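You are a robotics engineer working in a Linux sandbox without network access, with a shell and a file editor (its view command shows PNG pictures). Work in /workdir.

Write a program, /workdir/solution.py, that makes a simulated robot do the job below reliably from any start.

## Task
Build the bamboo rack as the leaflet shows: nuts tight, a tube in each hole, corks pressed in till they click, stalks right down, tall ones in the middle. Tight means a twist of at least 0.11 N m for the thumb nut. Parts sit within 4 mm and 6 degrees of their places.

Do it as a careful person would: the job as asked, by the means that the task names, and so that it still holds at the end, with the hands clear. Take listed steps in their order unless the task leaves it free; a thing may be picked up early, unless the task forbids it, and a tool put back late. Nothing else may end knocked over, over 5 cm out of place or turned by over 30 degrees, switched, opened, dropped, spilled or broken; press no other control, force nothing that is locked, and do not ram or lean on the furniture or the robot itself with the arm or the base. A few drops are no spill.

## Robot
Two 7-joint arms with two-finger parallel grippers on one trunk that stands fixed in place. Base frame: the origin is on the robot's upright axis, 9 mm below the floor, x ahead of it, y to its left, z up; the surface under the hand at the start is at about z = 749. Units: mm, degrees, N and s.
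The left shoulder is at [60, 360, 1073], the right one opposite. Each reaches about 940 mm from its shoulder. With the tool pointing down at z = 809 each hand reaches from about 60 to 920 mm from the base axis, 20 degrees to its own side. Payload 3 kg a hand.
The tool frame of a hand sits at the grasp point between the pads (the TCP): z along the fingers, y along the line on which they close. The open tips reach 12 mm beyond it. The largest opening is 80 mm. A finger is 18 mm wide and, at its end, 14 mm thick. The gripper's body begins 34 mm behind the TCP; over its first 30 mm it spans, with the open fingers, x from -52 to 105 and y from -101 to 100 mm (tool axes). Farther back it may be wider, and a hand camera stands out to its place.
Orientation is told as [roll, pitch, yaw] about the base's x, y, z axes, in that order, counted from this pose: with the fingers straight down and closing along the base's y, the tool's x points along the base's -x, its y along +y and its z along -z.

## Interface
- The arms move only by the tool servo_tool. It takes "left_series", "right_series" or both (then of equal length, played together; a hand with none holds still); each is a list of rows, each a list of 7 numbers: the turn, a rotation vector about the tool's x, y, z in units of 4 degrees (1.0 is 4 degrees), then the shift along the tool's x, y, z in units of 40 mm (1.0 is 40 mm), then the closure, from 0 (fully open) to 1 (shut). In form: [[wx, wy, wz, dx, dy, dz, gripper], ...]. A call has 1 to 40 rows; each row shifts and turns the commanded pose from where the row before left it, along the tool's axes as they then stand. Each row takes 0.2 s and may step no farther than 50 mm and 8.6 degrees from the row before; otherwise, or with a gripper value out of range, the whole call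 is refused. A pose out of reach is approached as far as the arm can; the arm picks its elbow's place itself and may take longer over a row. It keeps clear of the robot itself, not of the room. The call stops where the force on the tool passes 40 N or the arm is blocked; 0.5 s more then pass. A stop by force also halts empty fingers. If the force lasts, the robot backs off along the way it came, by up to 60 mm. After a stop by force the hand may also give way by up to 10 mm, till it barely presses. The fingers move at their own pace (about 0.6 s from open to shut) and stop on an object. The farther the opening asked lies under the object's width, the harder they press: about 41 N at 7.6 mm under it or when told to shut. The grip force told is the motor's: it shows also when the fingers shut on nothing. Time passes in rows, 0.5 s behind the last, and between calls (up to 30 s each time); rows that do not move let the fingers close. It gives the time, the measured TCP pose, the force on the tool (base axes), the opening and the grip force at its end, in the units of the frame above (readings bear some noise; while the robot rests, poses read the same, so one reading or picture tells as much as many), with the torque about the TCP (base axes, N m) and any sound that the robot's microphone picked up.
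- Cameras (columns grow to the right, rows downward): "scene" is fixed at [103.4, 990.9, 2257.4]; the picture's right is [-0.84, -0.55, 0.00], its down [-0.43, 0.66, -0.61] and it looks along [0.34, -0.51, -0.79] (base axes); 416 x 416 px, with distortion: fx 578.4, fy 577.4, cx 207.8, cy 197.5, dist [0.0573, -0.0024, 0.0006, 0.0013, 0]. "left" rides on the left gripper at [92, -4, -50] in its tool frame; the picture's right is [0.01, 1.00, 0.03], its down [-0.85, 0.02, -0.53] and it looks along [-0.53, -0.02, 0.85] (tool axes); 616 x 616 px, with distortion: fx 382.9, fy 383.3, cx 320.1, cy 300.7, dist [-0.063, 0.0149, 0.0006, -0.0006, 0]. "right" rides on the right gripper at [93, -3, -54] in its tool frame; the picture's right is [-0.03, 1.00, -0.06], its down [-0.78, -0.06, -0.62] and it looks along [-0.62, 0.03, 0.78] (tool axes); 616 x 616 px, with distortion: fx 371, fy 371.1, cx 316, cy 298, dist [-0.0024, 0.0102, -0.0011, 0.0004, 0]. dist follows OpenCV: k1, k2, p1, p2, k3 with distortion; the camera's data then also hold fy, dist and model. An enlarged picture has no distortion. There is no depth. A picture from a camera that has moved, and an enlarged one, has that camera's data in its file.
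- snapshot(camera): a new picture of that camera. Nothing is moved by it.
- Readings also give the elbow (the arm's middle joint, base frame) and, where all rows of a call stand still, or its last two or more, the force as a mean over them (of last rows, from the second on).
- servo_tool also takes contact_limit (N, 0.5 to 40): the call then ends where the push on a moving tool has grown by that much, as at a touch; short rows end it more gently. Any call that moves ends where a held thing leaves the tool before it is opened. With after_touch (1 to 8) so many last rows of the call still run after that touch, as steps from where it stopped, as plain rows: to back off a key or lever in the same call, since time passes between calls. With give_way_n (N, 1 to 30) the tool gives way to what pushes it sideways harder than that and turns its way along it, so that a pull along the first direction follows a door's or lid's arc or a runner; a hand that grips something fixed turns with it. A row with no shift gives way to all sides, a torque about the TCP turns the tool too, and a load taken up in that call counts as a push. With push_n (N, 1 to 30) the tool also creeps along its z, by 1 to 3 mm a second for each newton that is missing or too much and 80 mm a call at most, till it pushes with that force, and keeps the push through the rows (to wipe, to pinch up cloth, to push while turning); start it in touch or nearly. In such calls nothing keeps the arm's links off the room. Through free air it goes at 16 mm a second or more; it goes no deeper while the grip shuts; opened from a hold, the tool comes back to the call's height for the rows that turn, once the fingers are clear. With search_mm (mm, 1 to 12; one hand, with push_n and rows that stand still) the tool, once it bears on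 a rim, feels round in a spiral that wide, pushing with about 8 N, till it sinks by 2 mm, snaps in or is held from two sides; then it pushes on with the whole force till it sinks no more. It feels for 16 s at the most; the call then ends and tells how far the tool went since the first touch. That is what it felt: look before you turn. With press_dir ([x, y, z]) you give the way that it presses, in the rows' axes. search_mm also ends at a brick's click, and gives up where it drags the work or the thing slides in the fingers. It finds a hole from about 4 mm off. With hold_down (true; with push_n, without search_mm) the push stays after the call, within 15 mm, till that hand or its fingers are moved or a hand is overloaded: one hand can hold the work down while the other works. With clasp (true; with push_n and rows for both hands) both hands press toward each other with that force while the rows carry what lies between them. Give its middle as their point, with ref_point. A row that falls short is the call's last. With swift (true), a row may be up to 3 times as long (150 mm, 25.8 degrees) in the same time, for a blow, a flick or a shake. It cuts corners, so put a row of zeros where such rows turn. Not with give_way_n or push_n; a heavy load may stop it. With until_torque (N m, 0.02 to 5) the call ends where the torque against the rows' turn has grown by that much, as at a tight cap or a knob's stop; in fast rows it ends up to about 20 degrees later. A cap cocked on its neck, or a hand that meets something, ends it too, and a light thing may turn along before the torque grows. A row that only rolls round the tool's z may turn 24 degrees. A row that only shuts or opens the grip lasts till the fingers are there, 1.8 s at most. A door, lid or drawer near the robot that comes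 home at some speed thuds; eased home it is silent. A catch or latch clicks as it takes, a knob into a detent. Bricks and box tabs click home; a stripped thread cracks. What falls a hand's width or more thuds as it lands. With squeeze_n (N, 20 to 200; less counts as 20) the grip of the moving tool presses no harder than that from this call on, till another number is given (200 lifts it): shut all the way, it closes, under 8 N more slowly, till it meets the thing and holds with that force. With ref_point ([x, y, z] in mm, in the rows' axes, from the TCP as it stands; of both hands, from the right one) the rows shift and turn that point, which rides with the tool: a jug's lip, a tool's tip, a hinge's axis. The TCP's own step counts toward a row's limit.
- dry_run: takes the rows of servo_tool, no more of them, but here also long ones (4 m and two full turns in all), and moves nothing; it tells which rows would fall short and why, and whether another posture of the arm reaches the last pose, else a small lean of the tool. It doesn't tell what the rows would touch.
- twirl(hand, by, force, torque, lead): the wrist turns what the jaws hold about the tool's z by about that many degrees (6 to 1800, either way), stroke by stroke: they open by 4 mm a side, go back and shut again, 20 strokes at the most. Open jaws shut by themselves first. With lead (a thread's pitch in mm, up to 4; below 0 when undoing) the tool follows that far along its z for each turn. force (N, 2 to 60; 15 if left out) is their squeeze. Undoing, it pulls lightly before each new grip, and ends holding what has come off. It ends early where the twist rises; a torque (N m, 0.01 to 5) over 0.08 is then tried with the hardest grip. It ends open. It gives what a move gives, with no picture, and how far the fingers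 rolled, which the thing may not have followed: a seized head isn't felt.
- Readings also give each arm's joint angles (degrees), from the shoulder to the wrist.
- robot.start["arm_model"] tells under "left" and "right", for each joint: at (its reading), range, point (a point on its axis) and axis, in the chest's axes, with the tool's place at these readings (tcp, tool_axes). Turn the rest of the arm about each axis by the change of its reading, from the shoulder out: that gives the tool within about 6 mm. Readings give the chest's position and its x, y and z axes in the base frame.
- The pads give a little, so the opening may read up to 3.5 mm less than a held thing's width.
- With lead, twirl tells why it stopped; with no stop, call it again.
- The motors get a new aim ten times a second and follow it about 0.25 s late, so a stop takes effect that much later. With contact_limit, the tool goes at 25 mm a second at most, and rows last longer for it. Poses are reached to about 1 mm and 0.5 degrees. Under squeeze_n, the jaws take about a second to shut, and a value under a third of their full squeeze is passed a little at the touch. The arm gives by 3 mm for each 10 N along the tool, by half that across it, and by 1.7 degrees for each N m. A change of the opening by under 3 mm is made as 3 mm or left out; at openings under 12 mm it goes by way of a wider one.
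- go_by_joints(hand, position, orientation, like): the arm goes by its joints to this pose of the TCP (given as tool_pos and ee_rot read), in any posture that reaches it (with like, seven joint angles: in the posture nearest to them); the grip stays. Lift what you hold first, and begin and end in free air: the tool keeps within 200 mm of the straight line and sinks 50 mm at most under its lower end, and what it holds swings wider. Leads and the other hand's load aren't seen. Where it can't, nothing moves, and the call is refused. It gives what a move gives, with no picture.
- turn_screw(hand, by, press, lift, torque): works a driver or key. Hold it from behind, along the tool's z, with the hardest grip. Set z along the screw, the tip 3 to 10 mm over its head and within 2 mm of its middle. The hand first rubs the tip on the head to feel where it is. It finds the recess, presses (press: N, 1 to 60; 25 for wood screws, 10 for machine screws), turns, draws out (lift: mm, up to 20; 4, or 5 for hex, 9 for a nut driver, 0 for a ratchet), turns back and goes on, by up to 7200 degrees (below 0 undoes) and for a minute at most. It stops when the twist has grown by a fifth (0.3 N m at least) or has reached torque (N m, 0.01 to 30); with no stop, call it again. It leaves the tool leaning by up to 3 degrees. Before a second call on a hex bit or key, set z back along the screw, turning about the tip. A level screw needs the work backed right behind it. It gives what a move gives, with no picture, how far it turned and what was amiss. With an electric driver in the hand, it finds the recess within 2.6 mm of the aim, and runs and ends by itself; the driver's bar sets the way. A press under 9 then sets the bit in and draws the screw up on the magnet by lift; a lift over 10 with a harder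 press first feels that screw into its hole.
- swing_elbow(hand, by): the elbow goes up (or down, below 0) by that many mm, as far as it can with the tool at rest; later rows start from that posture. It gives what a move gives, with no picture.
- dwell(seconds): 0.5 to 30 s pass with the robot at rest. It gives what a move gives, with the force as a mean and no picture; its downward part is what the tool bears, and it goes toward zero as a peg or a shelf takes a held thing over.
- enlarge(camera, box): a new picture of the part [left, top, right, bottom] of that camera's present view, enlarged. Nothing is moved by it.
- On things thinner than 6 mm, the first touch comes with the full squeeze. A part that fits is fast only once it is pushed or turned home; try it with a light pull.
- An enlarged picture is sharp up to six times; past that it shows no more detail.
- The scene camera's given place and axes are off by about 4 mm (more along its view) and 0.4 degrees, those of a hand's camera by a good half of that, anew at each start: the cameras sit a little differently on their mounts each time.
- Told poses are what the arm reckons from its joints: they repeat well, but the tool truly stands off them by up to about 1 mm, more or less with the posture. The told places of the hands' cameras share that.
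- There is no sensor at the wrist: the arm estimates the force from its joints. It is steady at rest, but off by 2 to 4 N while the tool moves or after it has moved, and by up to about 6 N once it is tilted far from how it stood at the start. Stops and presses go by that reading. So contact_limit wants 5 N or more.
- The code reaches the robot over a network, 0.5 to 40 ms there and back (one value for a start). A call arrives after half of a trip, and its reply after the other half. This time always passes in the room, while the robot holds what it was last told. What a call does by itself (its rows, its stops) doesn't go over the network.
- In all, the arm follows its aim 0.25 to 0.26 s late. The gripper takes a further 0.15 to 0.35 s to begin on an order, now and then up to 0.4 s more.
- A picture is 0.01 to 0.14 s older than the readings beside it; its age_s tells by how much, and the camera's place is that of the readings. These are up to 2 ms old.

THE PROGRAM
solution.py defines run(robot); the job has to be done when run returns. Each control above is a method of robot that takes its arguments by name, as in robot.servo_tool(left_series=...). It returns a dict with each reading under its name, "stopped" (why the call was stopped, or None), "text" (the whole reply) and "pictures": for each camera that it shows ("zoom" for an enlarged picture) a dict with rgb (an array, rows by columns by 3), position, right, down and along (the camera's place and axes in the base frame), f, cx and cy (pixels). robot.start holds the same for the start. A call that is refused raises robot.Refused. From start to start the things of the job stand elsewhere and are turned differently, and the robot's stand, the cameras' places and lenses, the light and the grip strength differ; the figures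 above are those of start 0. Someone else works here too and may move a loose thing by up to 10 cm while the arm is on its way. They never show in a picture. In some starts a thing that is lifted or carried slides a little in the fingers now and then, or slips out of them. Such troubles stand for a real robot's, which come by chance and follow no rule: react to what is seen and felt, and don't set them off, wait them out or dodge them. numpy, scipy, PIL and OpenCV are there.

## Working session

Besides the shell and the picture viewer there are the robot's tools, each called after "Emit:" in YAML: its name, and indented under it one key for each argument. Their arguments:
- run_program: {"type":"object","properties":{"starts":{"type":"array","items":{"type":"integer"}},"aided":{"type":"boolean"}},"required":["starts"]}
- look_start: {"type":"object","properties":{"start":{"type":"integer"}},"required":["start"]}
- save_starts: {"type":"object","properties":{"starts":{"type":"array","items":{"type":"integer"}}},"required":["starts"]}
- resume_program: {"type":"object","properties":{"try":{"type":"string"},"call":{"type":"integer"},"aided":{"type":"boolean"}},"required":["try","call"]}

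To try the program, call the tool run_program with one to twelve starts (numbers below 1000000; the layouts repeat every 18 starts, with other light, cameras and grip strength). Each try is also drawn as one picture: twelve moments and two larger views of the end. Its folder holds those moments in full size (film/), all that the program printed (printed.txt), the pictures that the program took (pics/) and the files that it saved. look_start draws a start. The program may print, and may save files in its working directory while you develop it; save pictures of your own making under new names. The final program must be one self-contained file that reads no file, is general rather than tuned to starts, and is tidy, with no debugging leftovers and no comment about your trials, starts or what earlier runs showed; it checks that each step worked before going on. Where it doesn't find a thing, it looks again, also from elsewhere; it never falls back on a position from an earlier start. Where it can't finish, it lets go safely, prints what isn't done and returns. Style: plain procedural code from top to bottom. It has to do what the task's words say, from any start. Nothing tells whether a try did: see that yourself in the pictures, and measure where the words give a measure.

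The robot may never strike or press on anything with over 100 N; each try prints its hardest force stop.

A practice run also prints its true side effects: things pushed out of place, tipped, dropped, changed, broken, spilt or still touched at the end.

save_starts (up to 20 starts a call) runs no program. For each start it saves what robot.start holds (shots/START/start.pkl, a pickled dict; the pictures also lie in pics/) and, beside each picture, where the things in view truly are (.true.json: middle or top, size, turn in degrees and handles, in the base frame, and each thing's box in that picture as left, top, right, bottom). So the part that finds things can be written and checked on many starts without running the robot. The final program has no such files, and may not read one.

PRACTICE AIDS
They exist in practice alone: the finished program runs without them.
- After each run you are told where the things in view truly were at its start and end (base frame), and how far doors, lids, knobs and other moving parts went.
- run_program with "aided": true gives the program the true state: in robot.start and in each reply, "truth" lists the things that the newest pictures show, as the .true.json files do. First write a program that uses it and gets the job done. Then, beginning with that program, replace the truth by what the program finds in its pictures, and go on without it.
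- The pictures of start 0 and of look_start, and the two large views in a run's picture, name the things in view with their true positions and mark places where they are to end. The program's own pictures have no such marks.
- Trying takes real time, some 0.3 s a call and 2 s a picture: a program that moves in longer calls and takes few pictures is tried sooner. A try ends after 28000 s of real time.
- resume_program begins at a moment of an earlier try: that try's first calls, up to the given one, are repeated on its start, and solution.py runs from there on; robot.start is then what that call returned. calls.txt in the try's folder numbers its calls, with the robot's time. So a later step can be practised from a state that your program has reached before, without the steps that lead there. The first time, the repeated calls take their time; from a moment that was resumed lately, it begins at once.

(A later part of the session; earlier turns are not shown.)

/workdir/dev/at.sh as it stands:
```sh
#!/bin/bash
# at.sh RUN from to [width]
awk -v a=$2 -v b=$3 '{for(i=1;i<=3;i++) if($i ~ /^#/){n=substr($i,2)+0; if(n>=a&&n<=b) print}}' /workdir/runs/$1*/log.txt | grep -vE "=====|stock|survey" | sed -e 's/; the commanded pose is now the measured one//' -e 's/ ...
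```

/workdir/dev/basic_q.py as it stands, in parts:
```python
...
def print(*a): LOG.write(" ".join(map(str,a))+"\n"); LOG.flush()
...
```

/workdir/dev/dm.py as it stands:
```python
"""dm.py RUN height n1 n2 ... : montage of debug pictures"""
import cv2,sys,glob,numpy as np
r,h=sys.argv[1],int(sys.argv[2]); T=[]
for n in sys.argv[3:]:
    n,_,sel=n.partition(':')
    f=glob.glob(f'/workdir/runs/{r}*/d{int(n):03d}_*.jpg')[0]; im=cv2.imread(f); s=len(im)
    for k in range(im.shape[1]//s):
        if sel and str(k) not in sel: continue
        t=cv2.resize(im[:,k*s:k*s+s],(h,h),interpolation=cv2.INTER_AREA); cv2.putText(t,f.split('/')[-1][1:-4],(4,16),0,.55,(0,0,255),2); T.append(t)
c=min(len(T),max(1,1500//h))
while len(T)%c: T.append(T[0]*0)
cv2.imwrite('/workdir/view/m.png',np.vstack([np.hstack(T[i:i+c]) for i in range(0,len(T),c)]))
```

Emit:
run_program:
  starts: [0,1,2,21,58,41,24,29]
  aided: true

```text
start 0: the program ran to its end; ended at 1580 s after 819 calls; force stops 0; side effects: none; picture: runs/042_start0/film.png
truly, at the start (base frame, mm): rack base middle [686.0, 72.0, 795.0], turned -23.0 degrees; brass sleeve middle [567.0, 346.0, 774.0], turned 100.0 degrees; brass sleeve middle [654.0, 416.0, 782.0], turned 37.0 degrees; tube rail middle [719.0, 314.0, 771.0], turned 80.0 degrees; glass tube middle [783.0, 453.0, 806.0], turned 14.0 degrees; glass tube middle [862.0, 408.0, 806.0], turned -32.0 degrees; glass tube middle [846.0, 302.0, 806.0], turned 81.0 degrees; glass tube middle [759.0, 270.0, 806.0], turned 90.0 degrees; short bamboo stalk middle [793.0, -134.0, 764.0], turned -43.0 degrees; tall bamboo stalk middle [653.0, -131.0, 764.0], turned 40.0 degrees; tall bamboo stalk middle [792.0, -384.0, 764.0], turned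 69.0 degrees; short bamboo stalk middle [796.0, -275.0, 847.0], turned 99.0 degrees; thumb nut middle [618.0, -114.0, 756.0], turned -15.0 degrees; thumb nut middle [645.0, -285.0, 763.0], turned -169.0 degrees; cork middle [698.0, -149.0, 767.0], turned -20.0 degrees; cork middle [669.0, -249.0, 767.0], turned 90.0 degrees
truly, at the end (base frame, mm): rack base middle [655.0, 40.0, 795.0], turned -63.0 degrees; brass sleeve middle [602.0, 142.0, 796.0], turned 83.0 degrees; brass sleeve middle [707.0, -63.0, 796.0], turned -25.0 degrees; tube rail middle [654.0, 40.0, 825.0], turned -63.0 degrees; glass tube middle [689.0, -29.0, 810.0], turned 149.0 degrees; glass tube middle [667.0, 17.0, 810.0], turned -62.0 degrees; glass tube middle [642.0, 61.0, 810.0], turned 44.0 degrees; glass tube middle [618.0, 107.0, 810.0], turned 79.0 degrees; short bamboo stalk middle [689.0, -29.0, 856.0], turned 160.0 degrees; tall bamboo stalk middle [666.0, 18.0, 873.0], turned -58.0 degrees; tall bamboo stalk middle [642.0, 62.0, 873.0], turned 175.0 degrees; short bamboo stalk middle [618.0, 107.0, 856.0], turned 70.0 degrees; thumb nut middle [707.0, -63.0, 841.0], turned 60.0 degrees; thumb nut middle [602.0, 143.0, 841.0], turned -151.0 degrees; cork middle [689.0, -29.0, 861.0], turned 138.0 degrees; cork middle [642.0, 61.0, 861.0], turned 137.0 degrees
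Trying again: the sleeve slipped out
Trying again: the tube slipped out
Trying again: the cork slipped out
Trying again: the tall stalk slipped out
Trying again: the short stalk slipped out
Trying again: the short stalk slipped out
The rack is built.

start 1: the program ran to its end; ended at 1218 s after 553 calls; force stops 0; side effects: none; picture: runs/042_start1/film.png
truly, at the start (base frame, mm): rack base middle [726.0, 21.0, 794.0], turned -17.0 degrees; brass sleeve middle [731.0, 337.0, 781.0], turned -82.0 degrees; brass sleeve middle [606.0, 292.0, 781.0], turned -79.0 degrees; tube rail middle [687.0, 350.0, 770.0], turned -96.0 degrees; glass tube middle [761.0, 460.0, 805.0], turned 20.0 degrees; glass tube middle [753.0, 410.0, 805.0], turned 3.0 degrees; glass tube middle [852.0, 338.0, 797.0], turned -73.0 degrees; glass tube middle [741.0, 298.0, 805.0], turned 40.0 degrees; short bamboo stalk middle [801.0, -130.0, 760.0], turned 81.0 degrees; tall bamboo stalk middle [781.0, -248.0, 862.0], turned 90.0 degrees; tall bamboo stalk middle [832.0, -376.0, 763.0], turned -41.0 degrees; short bamboo stalk middle [792.0, -325.0, 846.0], turned 165.0 degrees; thumb nut middle [616.0, -136.0, 762.0], turned 158.0 degrees; thumb nut middle [609.0, -279.0, 762.0], turned -38.0 degrees; cork middle [683.0, -139.0, 766.0], turned 47.0 degrees; cork middle [695.0, -235.0, 766.0], turned 130.0 degrees
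truly, at the end (base frame, mm): rack base middle [666.0, 49.0, 794.0], turned -58.0 degrees; brass sleeve middle [605.0, 147.0, 794.0], turned 114.0 degrees; brass sleeve middle [615.0, 196.0, 754.0], turned -38.0 degrees; tube rail middle [687.0, 350.0, 770.0], turned -96.0 degrees; glass tube middle [761.0, 460.0, 805.0], turned 20.0 degrees; glass tube middle [753.0, 410.0, 805.0], turned 3.0 degrees; glass tube middle [852.0, 338.0, 797.0], turned -73.0 degrees; glass tube middle [741.0, 298.0, 805.0], turned 40.0 degrees; short bamboo stalk middle [801.0, -131.0, 760.0], turned 81.0 degrees; tall bamboo stalk middle [781.0, -248.0, 862.0], turned 90.0 degrees; tall bamboo stalk middle [832.0, -376.0, 763.0], turned -41.0 degrees; short bamboo stalk middle [792.0, -325.0, 846.0], turned 165.0 degrees; thumb nut middle [616.0, -136.0, 762.0], turned 158.0 degrees; thumb nut middle [609.0, -279.0, 762.0], turned -38.0 degrees; cork middle [683.0, -139.0, 766.0], turned 47.0 degrees; cork middle [695.0, -235.0, 766.0], turned 130.0 degrees
Trying again: the sleeve slipped out
Trying again: the sleeve slipped out
Trying again: no sleeve can be taken
Trying again: no sleeve can be taken
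Trying again: no sleeve can be taken
Trying again: no sleeve can be taken
Trying again: no sleeve can be taken
Trying again: no sleeve can be taken
Trying again: no sleeve can be taken
Trying again: no sleeve can be taken
Trying again: no sleeve can be taken
Not done: 1 x sleeve not in its place; 1 x rail not in its place; 2 x nut not in its place; 4 x tube not in its place; 4 x cork not in its place; 2 x short stalk not in its place; 2 x tall stalk not in its place

start 2: the program ran to its end; ended at 1979 s after 1073 calls; force stops 0; side effects: none; picture: runs/042_start2/film.png
truly, at the start (base frame, mm): rack base middle [732.0, -4.0, 789.0], turned -134.0 degrees; brass sleeve middle [693.0, 196.0, 775.0], turned 107.0 degrees; brass sleeve middle [786.0, 385.0, 775.0], turned -28.0 degrees; tube rail middle [812.0, 274.0, 765.0], turned -105.0 degrees; glass tube middle [931.0, 437.0, 756.0], turned 166.0 degrees; glass tube middle [960.0, 319.0, 800.0], turned 46.0 degrees; glass tube middle [890.0, 221.0, 800.0], turned -30.0 degrees; glass tube middle [837.0, 159.0, 800.0], turned 106.0 degrees; short bamboo stalk middle [768.0, -240.0, 841.0], turned -109.0 degrees; tall bamboo stalk middle [672.0, -221.0, 757.0], turned 39.0 degrees; tall bamboo stalk middle [711.0, -463.0, 758.0], turned -161.0 degrees; short bamboo stalk middle [745.0, -408.0, 841.0], turned -13.0 degrees; thumb nut middle [594.0, -285.0, 757.0], turned 38.0 degrees; thumb nut middle [534.0, -331.0, 749.0], turned -17.0 degrees; cork middle [727.0, -257.0, 761.0], turned 168.0 degrees; cork middle [661.0, -274.0, 761.0], turned 68.0 degrees
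truly, at the end (base frame, mm): rack base middle [659.0, 11.0, 789.0], turned -74.0 degrees; brass sleeve middle [690.0, -100.0, 789.0], turned 23.0 degrees; brass sleeve middle [627.0, 122.0, 789.0], turned -43.0 degrees; tube rail middle [659.0, 11.0, 818.0], turned 106.0 degrees; glass tube middle [680.0, -64.0, 804.0], turned 105.0 degrees; glass tube middle [666.0, -15.0, 804.0], turned 104.0 degrees; glass tube middle [652.0, 36.0, 804.0], turned -48.0 degrees; glass tube middle [637.0, 84.0, 804.0], turned 91.0 degrees; short bamboo stalk middle [598.0, -301.0, 762.0], turned -180.0 degrees; tall bamboo stalk middle [672.0, -221.0, 757.0], turned 39.0 degrees; tall bamboo stalk middle [711.0, -463.0, 758.0], turned -161.0 degrees; short bamboo stalk middle [744.0, -408.0, 840.0], turned -13.0 degrees; thumb nut middle [691.0, -101.0, 835.0], turned 81.0 degrees; thumb nut middle [627.0, 122.0, 835.0], turned 33.0 degrees; cork middle [666.0, -15.0, 855.0], turned -175.0 degrees; cork middle [652.0, 36.0, 855.0], turned 127.0 degrees
Trying again: the sleeve slipped out
Trying again: the nut slipped out
Trying again: the nut slipped out
Trying again: the tube slipped out
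Trying again: the cork slipped out
Trying again: the cork slipped out
Trying again: no cork can be taken
Trying again: no cork can be taken
Trying again: no cork can be taken
Trying again: no cork can be taken
Trying again: no cork can be taken
Trying again: no cork can be taken
Trying again: no cork can be taken
Trying again: no cork can be taken
Trying again: no cork can be taken
Not done: 1 x cork not in its place; 2 x short stalk not in its place; 2 x tall stalk not in its place

start 21: the program ran to its end; ended at 981 s after 462 calls; force stops 0; side effects: none; picture: runs/042_start21/film.png
truly, at the start (base frame, mm): rack base middle [650.0, 34.0, 791.0], turned 57.0 degrees; brass sleeve middle [864.0, 223.0, 771.0], turned -62.0 degrees; brass sleeve middle [816.0, 333.0, 779.0], turned -172.0 degrees; tube rail middle [685.0, 382.0, 769.0], turned 91.0 degrees; glass tube middle [754.0, 498.0, 802.0], turned 140.0 degrees; glass tube middle [831.0, 425.0, 795.0], turned 128.0 degrees; glass tube middle [818.0, 369.0, 802.0], turned -151.0 degrees; glass tube middle [779.0, 233.0, 795.0], turned -76.0 degrees; short bamboo stalk middle [783.0, -115.0, 840.0], turned -135.0 degrees; tall bamboo stalk middle [818.0, -241.0, 856.0], turned -165.0 degrees; tall bamboo stalk middle [819.0, -361.0, 763.0], turned -104.0 degrees; short bamboo stalk middle [780.0, -200.0, 840.0], turned -1.0 degrees; thumb nut middle [584.0, -123.0, 754.0], turned -97.0 degrees; thumb nut middle [610.0, -237.0, 762.0], turned 56.0 degrees; cork middle [663.0, -140.0, 765.0], turned 168.0 degrees; cork middle [711.0, -176.0, 765.0], turned -152.0 degrees
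truly, at the end (base frame, mm): rack base middle [621.0, 35.0, 791.0], turned 96.0 degrees; brass sleeve middle [610.0, 143.0, 792.0], turned -117.0 degrees; brass sleeve middle [829.0, 260.0, 759.0], turned -134.0 degrees; tube rail middle [685.0, 382.0, 769.0], turned 91.0 degrees; glass tube middle [754.0, 498.0, 802.0], turned 140.0 degrees; glass tube middle [831.0, 425.0, 795.0], turned 128.0 degrees; glass tube middle [818.0, 369.0, 802.0], turned -151.0 degrees; glass tube middle [779.0, 233.0, 795.0], turned -76.0 degrees; short bamboo stalk middle [783.0, -115.0, 840.0], turned -135.0 degrees; tall bamboo stalk middle [818.0, -241.0, 856.0], turned -165.0 degrees; tall bamboo stalk middle [819.0, -361.0, 763.0], turned -104.0 degrees; short bamboo stalk middle [780.0, -200.0, 840.0], turned -1.0 degrees; thumb nut middle [584.0, -123.0, 754.0], turned -97.0 degrees; thumb nut middle [610.0, -237.0, 762.0], turned 56.0 degrees; cork middle [663.0, -140.0, 765.0], turned 168.0 degrees; cork middle [711.0, -176.0, 765.0], turned -152.0 degrees
Trying again: the sleeve slipped out
Trying again: no sleeve can be taken
Trying again: no sleeve can be taken
Trying again: no sleeve can be taken
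Trying again: no sleeve can be taken
Trying again: no sleeve can be taken
Trying again: no sleeve can be taken
Trying again: no sleeve can be taken
Trying again: no sleeve can be taken
Not done: 1 x sleeve not in its place; 1 x rail not in its place; 2 x nut not in its place; 4 x tube not in its place; 4 x cork not in its place; 2 x short stalk not in its place; 2 x tall stalk not in its place

start 58: the program ran to its end; ended at 1092 s after 638 calls; force stops 0; side effects: none; picture: runs/042_start58/film.png
truly, at the start (base frame, mm): rack base middle [701.0, 97.0, 776.0], turned 151.0 degrees; brass sleeve middle [570.0, 253.0, 756.0], turned -124.0 degrees; brass sleeve middle [736.0, 347.0, 763.0], turned -30.0 degrees; tube rail middle [701.0, 414.0, 753.0], turned 84.0 degrees; glass tube middle [791.0, 575.0, 745.0], turned 1.0 degrees; glass tube middle [860.0, 429.0, 779.0], turned -23.0 degrees; glass tube middle [783.0, 370.0, 787.0], turned -161.0 degrees; glass tube middle [817.0, 206.0, 745.0], turned 0.0 degrees; short bamboo stalk middle [826.0, -69.0, 746.0], turned 119.0 degrees; tall bamboo stalk middle [786.0, -143.0, 750.0], turned -123.0 degrees; tall bamboo stalk middle [843.0, -298.0, 746.0], turned -30.0 degrees; short bamboo stalk middle [748.0, -186.0, 750.0], turned 65.0 degrees; thumb nut middle [580.0, -77.0, 738.0], turned 169.0 degrees; thumb nut middle [627.0, -209.0, 746.0], turned -129.0 degrees; cork middle [656.0, -72.0, 742.0], turned 12.0 degrees; cork middle [703.0, -184.0, 749.0], turned -92.0 degrees
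truly, at the end (base frame, mm): rack base middle [659.0, 66.0, 776.0], turned 121.0 degrees; brass sleeve middle [602.0, 161.0, 776.0], turned -117.0 degrees; brass sleeve middle [717.0, -28.0, 776.0], turned -76.0 degrees; tube rail middle [659.0, 66.0, 804.0], turned -59.0 degrees; glass tube middle [791.0, 575.0, 745.0], turned 1.0 degrees; glass tube middle [860.0, 429.0, 779.0], turned -23.0 degrees; glass tube middle [783.0, 370.0, 787.0], turned -161.0 degrees; glass tube middle [817.0, 206.0, 745.0], turned 0.0 degrees; short bamboo stalk middle [826.0, -69.0, 746.0], turned 119.0 degrees; tall bamboo stalk middle [786.0, -158.0, 749.0], turned -116.0 degrees; tall bamboo stalk middle [846.0, -300.0, 746.0], turned -29.0 degrees; short bamboo stalk middle [748.0, -186.0, 750.0], turned 65.0 degrees; thumb nut middle [602.0, 161.0, 821.0], turned -179.0 degrees; thumb nut middle [724.0, -75.0, 741.0], turned -45.0 degrees; cork middle [656.0, -72.0, 742.0], turned 12.0 degrees; cork middle [703.0, -184.0, 749.0], turned -92.0 degrees
Trying again: the sleeve slipped out
Trying again: the sleeve slipped out
Trying again: the jaws missed the nut
Trying again: the nut slipped out
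Trying again: no nut can be taken
Trying again: no nut can be taken
Trying again: no nut can be taken
Trying again: no nut can be taken
Trying again: no nut can be taken
Trying again: no nut can be taken
Trying again: no nut can be taken
Not done: 1 x nut not in its place; 4 x tube not in its place; 4 x cork not in its place; 2 x short stalk not in its place; 2 x tall stalk not in its place

start 41: the program ran to its end; ended at 1452 s after 786 calls; force stops 0; side effects: none; picture: runs/042_start41/film.png
truly, at the start (base frame, mm): rack base middle [743.0, 208.0, 781.0], turned -62.0 degrees; brass sleeve middle [708.0, 503.0, 768.0], turned 7.0 degrees; brass sleeve middle [540.0, 405.0, 768.0], turned 169.0 degrees; tube rail middle [650.0, 494.0, 759.0], turned -92.0 degrees; glass tube middle [859.0, 592.0, 750.0], turned 87.0 degrees; glass tube middle [735.0, 519.0, 792.0], turned 61.0 degrees; glass tube middle [819.0, 537.0, 784.0], turned 44.0 degrees; glass tube middle [831.0, 475.0, 784.0], turned 1.0 degrees; short bamboo stalk middle [846.0, -55.0, 752.0], turned -151.0 degrees; tall bamboo stalk middle [831.0, -127.0, 846.0], turned 30.0 degrees; tall bamboo stalk middle [828.0, -243.0, 846.0], turned 62.0 degrees; short bamboo stalk middle [811.0, -195.0, 830.0], turned -112.0 degrees; thumb nut middle [685.0, -35.0, 751.0], turned -138.0 degrees; thumb nut middle [675.0, -181.0, 751.0], turned 30.0 degrees; cork middle [775.0, -50.0, 755.0], turned 95.0 degrees; cork middle [772.0, -102.0, 755.0], turned 60.0 degrees
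truly, at the end (base frame, mm): rack base middle [716.0, 222.0, 781.0], turned -62.0 degrees; brass sleeve middle [767.0, 126.0, 781.0], turned -151.0 degrees; brass sleeve middle [665.0, 318.0, 781.0], turned 158.0 degrees; tube rail middle [716.0, 222.0, 809.0], turned -62.0 degrees; glass tube middle [894.0, 263.0, 751.0], turned 12.0 degrees; glass tube middle [683.0, 285.0, 795.0], turned 17.0 degrees; glass tube middle [705.0, 243.0, 795.0], turned 14.0 degrees; glass tube middle [726.0, 200.0, 795.0], turned -28.0 degrees; short bamboo stalk middle [849.0, -53.0, 752.0], turned -152.0 degrees; tall bamboo stalk middle [831.0, -127.0, 846.0], turned 30.0 degrees; tall bamboo stalk middle [827.0, -242.0, 846.0], turned 62.0 degrees; short bamboo stalk middle [811.0, -195.0, 830.0], turned -112.0 degrees; thumb nut middle [665.0, 319.0, 825.0], turned -125.0 degrees; thumb nut middle [766.0, 126.0, 825.0], turned 49.0 degrees; cork middle [775.0, -50.0, 755.0], turned 95.0 degrees; cork middle [772.0, -102.0, 755.0], turned 60.0 degrees
Trying again: the sleeve slipped out
Trying again: the nut slipped out
Trying again: the tube slipped out
Trying again: the tube slipped out
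Trying again: no tube can be taken
Trying again: no tube can be taken
Trying again: no tube can be taken
Trying again: no tube can be taken
Trying again: no tube can be taken
Trying again: no tube can be taken
Trying again: no tube can be taken
Trying again: no tube can be taken
Not done: 1 x tube not in its place; 4 x cork not in its place; 2 x short stalk not in its place; 2 x tall stalk not in its place

start 24: the program ran to its end; ended at 1599 s after 900 calls; force stops 0; side effects: ps stalk2 is still touched; picture: runs/042_start24/film.png
truly, at the start (base frame, mm): rack base middle [717.0, -61.0, 778.0], turned 21.0 degrees; brass sleeve middle [600.0, 94.0, 756.0], turned 40.0 degrees; brass sleeve middle [586.0, 225.0, 764.0], turned 32.0 degrees; tube rail middle [701.0, 250.0, 754.0], turned -96.0 degrees; glass tube middle [868.0, 381.0, 781.0], turned -170.0 degrees; glass tube middle [794.0, 271.0, 789.0], turned -88.0 degrees; glass tube middle [832.0, 210.0, 789.0], turned 162.0 degrees; glass tube middle [877.0, 99.0, 781.0], turned -38.0 degrees; short bamboo stalk middle [791.0, -225.0, 746.0], turned 160.0 degrees; tall bamboo stalk middle [772.0, -367.0, 847.0], turned 121.0 degrees; tall bamboo stalk middle [832.0, -501.0, 742.0], turned 94.0 degrees; short bamboo stalk middle [809.0, -313.0, 830.0], turned 71.0 degrees; thumb nut middle [623.0, -277.0, 746.0], turned -119.0 degrees; thumb nut middle [593.0, -348.0, 746.0], turned 128.0 degrees; cork middle [739.0, -227.0, 750.0], turned 42.0 degrees; cork middle [688.0, -312.0, 750.0], turned 155.0 degrees
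truly, at the end (base frame, mm): rack base middle [659.0, -45.0, 778.0], turned 81.0 degrees; brass sleeve middle [678.0, 70.0, 778.0], turned 36.0 degrees; brass sleeve middle [640.0, -160.0, 778.0], turned -4.0 degrees; tube rail middle [659.0, -45.0, 807.0], turned -100.0 degrees; glass tube middle [654.0, -69.0, 793.0], turned 126.0 degrees; glass tube middle [673.0, 32.0, 793.0], turned -140.0 degrees; glass tube middle [663.0, -18.0, 793.0], turned 126.0 degrees; glass tube middle [646.0, -121.0, 793.0], turned 3.0 degrees; short bamboo stalk middle [791.0, -225.0, 746.0], turned 160.0 degrees; tall bamboo stalk middle [692.0, -386.0, 1043.0], turned -160.0 degrees; tall bamboo stalk middle [832.0, -501.0, 742.0], turned 94.0 degrees; short bamboo stalk middle [673.0, 32.0, 839.0], turned -103.0 degrees; thumb nut middle [679.0, 70.0, 824.0], turned -126.0 degrees; thumb nut middle [640.0, -160.0, 824.0], turned 148.0 degrees; cork middle [654.0, -69.0, 844.0], turned 61.0 degrees; cork middle [663.0, -18.0, 844.0], turned -167.0 degrees
Trying again: the sleeve slipped out
Trying again: the sleeve slipped out
Trying again: the nut slipped out
Trying again: the nut is not where it was
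Trying again: the nut slipped out
Trying again: the cork slipped out
Trying again: the cork slipped out
Trying again: the tall stalk would not line up
Trying again: the tall stalk would not line up
Trying again: the tall stalk would not line up
Trying again: the tall stalk would not line up
Trying again: the arm fell short
Trying again: the tall stalk would not line up
Trying again: there is no place for the tall stalk
Trying again: there is no place for the tall stalk
Trying again: there is no place for the tall stalk
Trying again: there is no place for the tall stalk
Trying again: there is no place for the tall stalk
Trying again: there is no place for the tall stalk
Trying again: there is no place for the tall stalk
Trying again: there is no place for the tall stalk
Trying again: there is no place for the tall stalk
Trying again: there is no place for the tall stalk
Not done: 1 x short stalk not in its place; 2 x tall stalk not in its place

start 29: the program ran to its end; ended at 1746 s after 1022 calls; force stops 0; side effects: none; picture: runs/042_start29/film.png
truly, at the start (base frame, mm): rack base middle [770.0, 42.0, 785.0], turned 33.0 degrees; brass sleeve middle [589.0, 306.0, 763.0], turned -115.0 degrees; brass sleeve middle [819.0, 257.0, 771.0], turned 164.0 degrees; tube rail middle [725.0, 304.0, 761.0], turned 104.0 degrees; glass tube middle [821.0, 439.0, 796.0], turned 68.0 degrees; glass tube middle [855.0, 353.0, 796.0], turned -62.0 degrees; glass tube middle [886.0, 290.0, 796.0], turned 59.0 degrees; glass tube middle [894.0, 228.0, 796.0], turned -176.0 degrees; short bamboo stalk middle [835.0, -145.0, 755.0], turned -55.0 degrees; tall bamboo stalk middle [848.0, -234.0, 853.0], turned 34.0 degrees; tall bamboo stalk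 middle [864.0, -400.0, 754.0], turned 26.0 degrees; short bamboo stalk middle [868.0, -287.0, 836.0], turned -95.0 degrees; thumb nut middle [684.0, -180.0, 753.0], turned -104.0 degrees; thumb nut middle [672.0, -258.0, 753.0], turned -57.0 degrees; cork middle [728.0, -133.0, 757.0], turned -63.0 degrees; cork middle [711.0, -271.0, 757.0], turned 26.0 degrees
truly, at the end (base frame, mm): rack base middle [665.0, 39.0, 785.0], turned -57.0 degrees; brass sleeve middle [603.0, 148.0, 785.0], turned -127.0 degrees; brass sleeve middle [729.0, -57.0, 785.0], turned 144.0 degrees; tube rail middle [666.0, 39.0, 814.0], turned 123.0 degrees; glass tube middle [622.0, 104.0, 800.0], turned 42.0 degrees; glass tube middle [651.0, 60.0, 800.0], turned -93.0 degrees; glass tube middle [679.0, 17.0, 800.0], turned 35.0 degrees; glass tube middle [709.0, -25.0, 800.0], turned 166.0 degrees; short bamboo stalk middle [711.0, -22.0, 845.0], turned -140.0 degrees; tall bamboo stalk middle [651.0, 60.0, 862.0], turned 84.0 degrees; tall bamboo stalk middle [679.0, 17.0, 862.0], turned -98.0 degrees; short bamboo stalk middle [622.0, 105.0, 845.0], turned -85.0 degrees; thumb nut middle [729.0, -57.0, 830.0], turned -91.0 degrees; thumb nut middle [602.0, 135.0, 830.0], turned -27.0 degrees; cork middle [679.0, 17.0, 851.0], turned -42.0 degrees; cork middle [621.0, 105.0, 860.0], turned -3.0 degrees
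Trying again: the sleeve slipped out
Trying again: the sleeve slipped out
Trying again: the nut slipped out
Trying again: the nut slipped out
Trying again: the tube slipped out
Trying again: the cork slipped out
Trying again: the cork slipped out
Trying again: the cork slipped out
Trying again: the short stalk would not line up
Trying again: the tall stalk slipped out
The rack is built.
```

```bash
cd /workdir; grep -h "SABOT\|plan sleeve\|in place .sleeve\|SETBACK\|inserted\|measured\|error\|pic .* check" runs/042_start29/log.txt | cut -c12-200 | head -24
```

```text
#57 plan sleeve left lean 0 [0 0 43.1] pick <[588.6 306.1 782.2] z[0 0 -1] x170> 27.7 6.36 put <[602.1 135.2 803] z[0 0 -1] x160> 27.7 7.68 True
#67 SABOTAGE sleeve 5 6 <[604.5 163.2 833.5] z[0 0 1] x-18>
#70 SETBACK the sleeve slipped out
#110 in place [sleeve 112.5 21] 0.38 [-3.28 2.12 -2.27 -0.49 0.24 0]
#110 pic 4 check
#110 plan sleeve left lean -15 [-0.83 0 43] pick <[817.4 256.8 789.8] z[0.25 0.04 -0.97] x-170> 27.7 8.71 put <[727.6 -57.5 802.8] z[0.22 -0.13 -0.97] x149> 27.7 9.15 True
#118 SABOTAGE sleeve 3 10 <[805.3 157.6 809.7] z[0 0 1] x-2>
#121 SETBACK the sleeve slipped out
#161 in place [sleeve -112.5 21] 0.08 [4.03 4.77 0.19 0.47 -0.02 0]
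#161 pic 7 check
#161 plan sleeve left lean -30 [-1.6 0 42.7] pick <[800.4 145.3 781.7] z[0.47 -0.17 -0.87] x160> 27.7 8.98 put <[727 -57.2 802.5] z[0.43 -0.25 -0.87] x149> 27.7 9.68 True
#174 measured 0.82 [-0.14 0.06 0.07 0.09 0.1 -0.06] rack 0.88 [-0.32 0.38 -0.25 0.19] host 0.89 
#174 error [1 0.03 -11.8 0.17 -0.44 -0]
#176 inserted [0.44 0.6 0.92 -0 -0 -0]
#180 in place [sleeve -112.5 21] 0.85 [0.45 0.01 0.59 -0.09 0.04 -0]
#180 pic 11 check
#198 measured 0.79 [0.01 0.2 0.45 0.7 -0.06 -0.07] rack 0.52 [0.4 0.4 -0.48 0.06] host 0.75 
#198 error [-0.89 0.68 -11.7 0.69 -0.02 0.13]
#200 inserted [0.49 -0.08 0.56 0 -0.01 -0]
#204 pic 14 check
#221 measured 0.64 [-0.12 -0.11 -0.03 0.09 0.46 -0] rack 0.67 [-0.45 0.08 0.35 -0.06] host 0.7 
#221 error [0.16 0.58 -10.3 0.42 -0.51 0]
#223 inserted [-0.02 0.05 0.8 0 0 0]
#227 pic 17 check
```

```bash
cd /workdir; cat > dev/t15.py <<'E'
import glob,re,numpy as np,collections,sys
D=collections.defaultdict(list)
for f in sorted(glob.glob('/workdir/runs/*/log.txt')):
    if int(f.split('/')[-2][:3])<int(sys.argv[1]): continue
    prev=''
    for l in open(f):
        m=re.search(r'#(\d+) in place \[([a-z ]+) [-\d. ]+\] (\S+) \[(.*)\]',l)
        if m:
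            v=np.array(m[4].split(),float); D[m[2].split()[-1],prev].append((float(m[3]),np.hypot(*v[:2]),v[2],np.hypot(*v[3:5]),f.split('/')[-2]+'#'+m[1]))
        if ' rack 0' in l and 'measured' not in l: prev='stock'
        if 'registered' in l: prev='close'
for k,v in sorted(D.items()):
    a=np.array([x[:4] for x in v]); g=a[a[:,0]>.35]
    if k[1]=='close': print(k,len(v),'score',np.percentile(a[:,0],[0,2,10,50]).round(2),'off',np.percentile(g[:,1],[50,98,100]).round(1),'rise',np.percentile(g[:,2],[0,50,100]).round(1),'tilt',g[:,3].max().round(1),[ (x[0],x[4]) for x in sorted(v)[:3]])
    else: print(k,len(v),[(x[0],round(float(x[1]),1),round(float(x[2]),1)) for x in sorted(v)[-6:]])
E
python3 dev/t15.py 30;  grep -h "SABOT\|plan \|in place\|SETBACK\|inserted\|measured\|error\|heard" runs/042_start29/log.txt | cut -c12-170 | grep -A22 "plan short" | head -34
```

```text
('cork', 'close') 99 score [0.23 0.49 0.73 0.8 ] off [0.9 3.  3.3] rise [-0.6  0.5  1.6] tilt 1.8 [(0.23, '032_start75#577'), (0.48, '042_start29#782'), (0.49, '042_start29#801')]
('cork', 'stock') 27 [(0.28, 1.7, -1.6), (0.3, 1.1, -2.4), (0.31, 1.5, 0.1), (0.34, 1.5, -0.6), (0.34, 3.0, 5.5), (0.83, 0.5, 0.7)]
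('nut', 'close') 247 score [0.46 0.53 0.57 0.65] off [0.6 2.  2.7] rise [-0.8  1.7  6.9] tilt 1.6 [(0.46, '038_start81#295'), (0.48, '032_start72#217'), (0.48, '039_start106#275')]
('nut', 'stock') 17 [(0.13, 0.4, -2.1), (0.13, 0.4, -2.1), (0.14, 0.7, -1.4), (0.15, 2.3, -3.7), (0.18, 1.4, -3.1), (0.18, 3.8, -3.5)]
('rail', 'close') 40 score [0.74 0.75 0.8  0.86] off [0.6 1.3 1.4] rise [-0.   0.6  1.3] tilt 0.6 [(0.74, '039_start105#120'), (0.75, '038_start80#122'), (0.79, '039_start82#135')]
('rail', 'stock') 46 [(0.11, 4.5, -2.5), (0.11, 4.5, 0.3), (0.11, 4.6, 0.3), (0.12, 4.2, -2.7), (0.12, 4.9, -1.4), (0.13, 2.7, -2.8)]
('sleeve', 'close') 87 score [0.76 0.78 0.82 0.86] off [0.5 1.  1.1] rise [-0.2  0.3  0.7] tilt 0.4 [(0.76, '039_start89#102'), (0.78, '039_start105#98'), (0.78, '039_start105#77')]
('sleeve', 'stock') 21 [(0.11, 4.7, -2.0), (0.14, 5.0, -2.5), (0.16, 4.4, 1.8), (0.18, 4.2, 0.5), (0.2, 4.0, -0.1), (0.38, 3.9, -2.3)]
('stalk', 'close') 84 score [0.18 0.47 0.54 0.6 ] off [1.3 3.3 4.5] rise [-2.4 -1.4  0.8] tilt 1.5 [(0.18, '042_start29#980'), (0.44, '042_start29#854'), (0.49, '032_start78#486')]
('stalk', 'stock') 18 [(0.02, 2.5, -2.6), (0.02, 3.7, 103.5), (0.03, 7.3, -2.1), (0.04, 1.1, 100.9), (0.04, 6.1, -1.5), (0.5, 3.4, 0.7)]
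('tube', 'close') 94 score [0.6  0.62 0.66 0.72] off [0.8 1.8 2.1] rise [-1.4 -0.8 -0. ] tilt 0.6 [(0.6, '039_start106#400'), (0.61, '039_start82#301'), (0.62, '039_start82#362')]
('tube', 'stock') 28 [(0.15, 1.6, -0.2), (0.15, 1.6, 0.6), (0.15, 2.0, 0.6), (0.15, 2.0, 0.5), (0.16, 1.0, 2.1), (0.17, 1.2, -1.8)]
#801 plan short stalk right lean 75 [3.09 0 122.7] pick <[866.9 -290 871.5] z[0.33 0.91 -0.26] x70> 25.4 9.76 put <[619.9 102.8 878.5] z[0.97 0 -0.26] x0> 25.4
#818 measured 0.7 [-0.21 0.6 -0.23 -0.13 -0.49 -0.54] rack 0.62 [0.14 0.13 0.31 -0.1] host 0.53 [2.11 1.06 -0.07]
#818 error [-9.54 1.82 -8.95 0.55 3.1 -0]
#824 measured 0.72 [0.47 0.8 -0.32 -0.09 -0.37 -0.19] rack 0.58 [0 0.18 0.3 0.25] host 0.56 [-2.45 0.47 -0.13]
#824 error [-8.54 1.46 -11 0.42 1.04 -0]
#832 measured 0.55 [0.51 0.43 -0.23 -0.03 0.81 -0.02] rack 0.56 [-0.17 0.9 0.49 -0.08] host 0.45 [-2.13 0.63 -0.1]
#832 error [-8.07 1.61 -10.5 0.13 3.85 -0]
#833 SETBACK the short stalk would not line up
#842 measured 0.68 [0.58 -0.8 0.41 0.14 0.38 0.26] rack 0.49 [-0.1 0.27 0.23 -0.02] host 0.47 [0.36 0.16 -0.3]
#842 error [0.65 -9.15 -13.4 -3.25 0.24 -0]
#848 measured 0.67 [0.19 -0.4 -0.12 0.06 -0.13 0.09] rack 0.62 [-0.09 -0.06 -0.16 0.01] host 0.51 [0.39 0.65 -0.21]
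#848 error [0.21 0.03 -13.1 0.01 0.15 -0]
#850 inserted [-1.34 1.2 2.01 -0 -0 -0]
#854 in place [short stalk 75 16.4] 0.44 [-0.13 -0.95 -0.67 -0.29 -0.21 0]
#854 plan tall stalk right lean 60 [2.77 0 157.3] pick <[847 -237.2 906.2] z[0.15 0.85 -0.5] x80> 25.4 9.62 put <[652.3 58.5 914.3] z[-0.56 0.66 -0.5] x130> 25
#862 SABOTAGE stalk 3 14 <[848.8 -235.6 871.8] z[-0.01 0 1] x-99>
#868 . servo r 5 [] -> [653 58.6 1030.9] e[0.7 0.1 -0.4] F[0.5 -0.7 -1.9] w14.0 stopped in row 5 (right hand): the held thing left the tool; the commanded pose
#875 measured 0.74 [-2.21 -1.5 -3.31 0.21 -1.23 0.33] rack 0.52 [0.15 -0.36 -0.28 0.1] host 0.72 [0.51 -0.04 -0.15]
#875 error [3.34 -0.94 -0.93 0.11 -0.86 0]
#877 inserted [0.71 -0.23 0.27 0 0 0]
#881 in place [tall stalk 25 16.4] 0.63 [-1.97 0.07 -1.24 0.22 0.46 -0]
#881 plan tall stalk right lean 90 [5.36 0 155.7] pick <[877.6 -446.1 759.7] z[0.31 0.13 -0.94] x-65> 25.4 11.5 put <[677.2 13.1 912.4] z[0.34 0.94 0] x45> 25.
#888 SABOTAGE stalk 0 45 <[815.2 -305.2 801.1] z[0.42 -0.91 0.01] x-156>
--
#953 plan short stalk right lean 75 [6.24 0 122.7] pick <[807.8 -162.6 764.9] z[0.13 0.09 -0.99] x-146> 25.4 9.7 put <[709.8 -30.3 879] z[-0.33 0.91 -0.26] x11
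#968 measured 0.73 [0.52 -0.16 -1.08 -0 -0.87 -0.08] rack 0.45 [0.1 -0.2 -0.16 0.19] host 0.51 [0.34 0.31 -0.04]
#968 error [-0.04 0.8 -13.7 0.54 0.22 -0]
#970 inserted [0.57 0.23 4.2 0 -0 0]
#972 inserted [1.37 0.63 4.1 0.01 -0 0]
#974 inserted [1.07 0.33 4.3 0.01 -0 0]
#976 inserted [1.97 1.23 3.8 0.02 -0.01 0]
#980 in place [short stalk -75 16.4] 0.18 [3.06 5.04 50.3 1.02 -0.4 0]
#1020 in place [short stalk -75 16.4] 0.5 [-0.78 3.29 0.69 0.45 2.69 -0.02]
```

```bash
cd /workdir; grep -h "SABOT\|plan cork\|in place .cork\|SETBACK\|inserted\|heard\|pic .* check" runs/042_start29/log.txt | cut -c12-100,200-260 | grep -A60 "plan cork" | head -44; dev/at.sh 042_start29 812 834 150 | grep -v "pic\|regis\|trued\|watch"
```

```text
#476 plan cork right lean 0 [0 0 21.5] pick <[710.2 -271.2 768.7] z[0 0 -1] x-170> 43.5 7
#488 SABOTAGE cork 7 14 <[706.1 -129.1 871.2] z[0 0 1] x32>
#491 SETBACK the cork slipped out
#529 in place [cork 75 99.4] 0.27 [0.7 0.28 -0.75 -0.15 -0.38 -0]
#529 pic 43 check
#529 in place [cork 25 99.4] 0.24 [1 -1.06 -0.72 0.02 -0.31 0]
#529 pic 44 check
#529 in place [cork -25 99.4] 0.24 [0.83 -0.23 -0.89 0.85 -0.69 -0]
#529 pic 45 check
#529 in place [cork -75 99.4] 0.19 [2.06 -1.04 -0.96 -0.32 -0.77 -0]
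#529 pic 46 check
#529 plan cork right lean 0 [0 0 21.5] pick <[683.6 -214.7 760.7] z[0 0 -1] x-170> 43.5 7
#547 inserted [0.73 0.32 1.43 -0 0 0]
#564 in place [cork 75 99.4] 0.56 [3.01 -0.35 0.93 -0.28 -0.42 0]
#564 pic 50 check
#570 in place [cork 75 99.4] 0.53 [3.3 -0.49 0.72 -0.46 -0.41 0]
#570 pic 51 check
#586 in place [cork 75 99.4] 0.58 [1.69 -0.01 0.78 -0.37 -0.45 0]
#586 pic 52 check
#586 plan cork right lean 0 [0 0 21.5] pick <[727.6 -352.5 768.4] z[0 0 -1] x180> 43.5 7.
#594 SABOTAGE cork 7 15 <[734 -207.4 869.6] z[0 0 1] x24>
#595 . servo r 4 [] -> [728.4 -171.8 891.6] e[-0.1 0.3 -0.2] F[-0.3 -0.1 -0.6] w36.5 hear
#597 SETBACK the cork slipped out
#639 in place [cork 25 99.4] 0.25 [0.86 -0.97 -0.23 0.2 -0.45 0]
#639 pic 54 check
#639 in place [cork -25 99.4] 0.26 [-0.31 0.14 -1.39 -0.05 -1.02 -0]
#639 pic 55 check
#639 in place [cork -75 99.4] 0.19 [1.64 -0.3 -0.14 -0.12 -1.3 -0]
#639 pic 56 check
#639 plan cork right lean 0 [0 0 21.5] pick <[783.1 -344.3 768.6] z[0 0 -1] x180> 43.5 8.
#657 inserted [-0.13 0.17 1.05 0 -0 0]
#663 . servo r 2 [] -> [652 60.6 861.5] e[1.4 1.4 9.6] F[0.2 1.7 17.5] w26.8 heard: snap
#668 in place [cork 25 99.4] 0.78 [0.15 0.36 0.62 -0.15 -0.06 0]
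#668 pic 60 check
#668 plan cork right lean 0 [0 0 21.5] pick <[727.3 -133.1 768.5] z[0 0 -1] x-130> 43.5 8
#684 inserted [0.28 -0.2 1.37 -0 -0 0]
#690 . servo r 2 [] -> [680.4 17.6 861.9] e[0.8 1.5 9.7] F[-2.5 0.4 14.2] w26.8 heard: sn
#695 in place [cork -25 99.4] 0.86 [0.24 -0.16 0.69 -0.7 0.05 0]
#695 pic 63 check
#695 plan cork right lean 0 [0 0 21.5] pick <[731.9 -188.1 767.6] z[0 0 -1] x-150> 43.5 7
#703 SABOTAGE cork 7 9 <[720.9 -80.1 869] z[0 0 1] x3>
#704 . servo r 4 [] -> [714.4 -52.3 891.6] e[-0.5 0.2 0.4] F[2.3 1.9 -0.8] w36.7 heard: t
#706 SETBACK the cork slipped out
#746 in place [cork -75 99.4] 0.19 [2.03 -0.44 -0.25 -0.51 -1.46 -0]
#812  r 3 [] -> [620.8 102.9 1095.4] e[0.9 0.1 0.7] F[0.9 4.8 -1.8] w10.8 
#813  r 5 [] -> [620.4 102.9 1000] e[0.5 0.1 4.4] F[-0.3 5 8.7] w10.8 
#816  l 10 [] -> [488.6 326.2 1080.1] e[0.2 -1.1 -0.5] F[-1.3 0.1 0.9] w79.7 
#817  l 4 [] -> [487.9 327.8 1080.3] e[-0.5 0.5 -0.3] F[-1 -0.5 1.7] w79.7 
#818 measured 0.7 [-0.21 0.6 -0.23 -0.13 -0.49 -0.54] rack 0.62 [0.14 0.13 0.31 -0.1] host 0.53 [2.11 1.06 -0.07]
#818 error [-9.54 1.82 -8.95 0.55 3.1 -0]
#819  r 3 [] -> [618 102.9 1001.3] e[0.2 -0.3 -2.4] F[2 3.6 1.4] w10.8 
#822  l 12 [] -> [757.5 243.6 1039] e[-1.2 0.6 0.2] F[0.7 0.4 -0.2] w79.7 
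#823  l 4 [] -> [758.7 242 1037.5] e[-0 -1 -1.3] F[0.9 -0.8 0.2] w79.7 
#824 measured 0.72 [0.47 0.8 -0.32 -0.09 -0.37 -0.19] rack 0.58 [0 0.18 0.3 0.25] host 0.56 [-2.45 0.47 -0.13]
#824 error [-8.54 1.46 -11 0.42 1.04 -0]
#825  r 2 [] -> [612.3 103 1000.7] e[0.6 -0.4 -1.7] F[1.6 3 4.2] w10.8 
#828  l 10 [] -> [557.9 320.8 994.2] e[0.9 0.5 -0.8] F[0.6 -0.2 -1.1] w79.7 
#828 drifted 1.32 [-62.2 -4.2 55.8 137.1 57 54.9 -119.9] [-5.28 -2.78 -0.29 137.7 53.6 52 -117.6]
#829  l 4 [] -> [558.1 319.5 1118.1] e[0.2 -1.3 -0.2] F[0.3 -0.5 1.4] w79.7 
#830 . go_by l 0 [[position [557 320.3 1118.3]] [orientation [-0 -40 -75]] [like [-6.32 -12.8 -1.17 131.1 44.8 64 -103.8]]] -> [557.3 320.2 1118] e[-0
#831  l 6 [] -> [556.3 320 995] e[-0.7 -0.3 -0] F[0.2 0.1 0.9] w79.7 
#832 measured 0.55 [0.51 0.43 -0.23 -0.03 0.81 -0.02] rack 0.56 [-0.17 0.9 0.49 -0.08] host 0.45 [-2.13 0.63 -0.1]
#832 error [-8.07 1.61 -10.5 0.13 3.85 -0]
#833  r 3 [] -> [612.5 103.9 1000.9] e[-0 -0.5 -2.1] F[1.3 3.5 3] w10.8 
#833 SETBACK the short stalk would not line up
#834  r 40 [] -> [578.9 58.4 1022.2] e[-41.5 -38.1 -3.7] F[0.5 1.3 0.9] w10.8 
```

```bash
cd /workdir; dev/at.sh 042_start29 538 586 170 | grep -v "pic\|regis\|trued\|watch\|^#[0-9]*  l" | cut -c1-150; grep -h "pic.*align" runs/042_start29/log.txt | awk '{print $3,$5}' | tr '\n' ' ' | cut -c100-300; cd dev; python3 dm.py 042_start29 400 52:1 $(grep -h "#818 pic" ../runs/042_start29/log.txt | awk '{print $5}') $(grep -h "#854 pic" ../runs/042_start29/log.txt | awk '{print $5}'):1
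```

```text
#538  r 4 [] -> [622.2 103 883.1] e[-0 0.2 0.1] F[1.2 0.2 -1.8] w28.4 
#542 measured 0.33 [0.28 -0.45 -0.12 -0.01 0.53 0.01] rack 0.62 [0.14 -0.13 -0.46 0.07] host 0.6 [-0.59 0.78 -0.37]
#542 error [-0.33 -0.5 -12.4 0.56 -0.01 -0]
#543  r 2 [] -> [620.9 103 876.1] e[-0.5 0.5 -0.4] F[-0.1 0.6 -0.9] w28.4 
#544  r 9 [[CL 14]] -> [622.9 105.3 873.7] e[-0 0.2 0] F[0.2 1.9 -0.4] w28.4 
#545  r 2 [[CL 14]] -> [623 105.3 869.3] e[0.1 0.2 0.1] F[-0.1 1 -0.2] w28.4 
#546  r 2 [[CL 14]] -> [624.5 107.8 868.7] e[0.3 0.4 0] F[1.8 1.4 0.6] w28.4 
#547  r 16 [[CL 14]] -> [622.1 102.8 864.9] e[0.6 0.1 0.2] F[1 1.2 -1] w28.4 
#547 inserted [0.73 0.32 1.43 -0 0 0]
#548  r 2 [] -> [622 103.2 863.2] e[0.3 0.4 0.4] F[0.8 0.1 -0.4] w28.4 
#549  r 2 [] -> [622 103.3 863.1] e[0.2 0.4 2.2] F[0.5 0 2] w28.4 
#550  r 2 [] -> [622 103.9 863.2] e[0.2 0.9 3.8] F[1 0.8 4.9] w28.4 
#551  r 2 [] -> [622.3 103.7 863.1] e[0.5 0.7 5.7] F[1.2 0.6 8] w28.4 
#552  r 2 [] -> [622.8 103.9 862.8] e[1 0.9 7.4] F[1 0.6 10.8] w28.4 
#553  r 2 [] -> [622.8 104.5 861.5] e[1 1.5 8.1] F[0.9 0.6 13.1] w28.3 
#554  r 2 [] -> [623 105.1 861.4] e[1.2 2.1 10] F[0.1 0.3 16.3] w28.3 
#555  r 2 [] -> [623 105 861.3] e[1.2 2 11.9] F[0 0 18] w28.3 
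#556  r 2 [] -> [623.2 105.2 861.3] e[1.4 2.2 13.9] F[-0.5 -0.2 21.3] w28.1 
#557  r 2 [] -> [623.5 105.9 861.2] e[1.7 2.9 15.8] F[-1.4 0.1 23.6] w28.1 
#558  r 2 [] -> [623.7 105.9 861.2] e[1.9 2.9 17.8] F[-3.3 -0.8 27.9] w28.1 
#559  r 2 [] -> [623.8 105.9 861.1] e[2 2.9 19.7] F[-4.8 -1.9 31.2] w28.1 
#560  r 6 [] -> [622.4 103.5 861.4] e[0.6 0.5 0.8] F[2.6 1.9 1.3] w28.1 
#561  r 2 [] -> [621.2 103.1 859.6] e[-0.6 0.1 -1] F[1.4 1.5 -1.1] w43.9 
#562  r 4 [] -> [621.5 103.1 914.6] e[0.6 0.6 0] F[1.8 1.5 -0.4] w43.9 
#564 in place [cork 75 99.4] 0.56 [3.01 -0.35 0.93 -0.28 -0.42 0]
#565  r 5 [] -> [622.3 102.7 895.2] e[-0.4 -0.7 -0.3] F[-0.4 1.1 -0.6] w43.9 
#566  r 4 [] -> [622.7 103 895.7] e[0 -0.4 0.2] F[-0.8 0 -0.5] w0.0 
#570 in place [cork 75 99.4] 0.53 [3.3 -0.49 0.72 -0.46 -0.41 0]
#571  r 12 [[CL 8]] -> [625.9 103.2 882.5] e[0.4 0.3 12.3] F[-0.6 2 1.2] w0.0 st 9: CONTACT
#572  r 2 [] -> [625.8 103.3 882.4] e[0.3 0.4 1.9] F[-1.2 2.3 3.1] w0.0 
#573  r 2 [] -> [625.5 103.6 882.4] e[0 0.7 3.9] F[-0.7 2.1 6.3] w0.0 
#574  r 2 [] -> [626.2 103.7 882.3] e[0.7 0.8 5.8] F[-1.7 1.2 8.4] w0.0 
#575  r 2 [] -> [626.4 103.5 882.3] e[0.9 0.6 7.8] F[-2 1.3 11.5] w0.0 
#576  r 2 [] -> [626.2 103.5 882.3] e[0.7 0.6 9.8] F[-1.8 1 14.9] w0.0 
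#577  r 2 [] -> [627 104.2 882.1] e[1.5 1.3 11.6] F[-1.1 -0.3 18.2] w0.0 
#578  r 2 [] -> [627.3 104.8 881.9] e[1.8 1.9 13.4] F[-1.3 -0.6 21.2] w0.0 
#579  r 2 [] -> [627.5 105.1 881.9] e[2 2.2 15.4] F[-2.5 -1.8 24.3] w0.0 
#580  r 2 [] -> [627.7 104.9 881.9] e[2.2 2 17.4] F[-3.4 -1.9 27.5] w0.0 
#581  r 2 [] -> [627.6 104.9 881.9] e[2.1 2 19.4] F[-2.5 -1.6 30.9] w0.0 
#582  r 2 [] -> [627.6 105 881.8] e[2.1 2.1 21.3] F[-3.4 -1.9 34.1] w0.0 
#583  r 7 [] -> [625.3 103.4 882.4] e[-0.2 0.5 1.1] F[1.8 0.2 3.7] w0.0 
#584  r 3 [] -> [625 103.1 902] e[-0.5 0.2 -0.2] F[-0.5 0.2 0.2] w0.0 
#586 in place [cork 75 99.4] 0.58 [1.69 -0.01 0.78 -0.37 -0.45 0]
8 73 #824 74 #832 75 #842 76 #848 77 #875 80 #947 87 #968 90 
```

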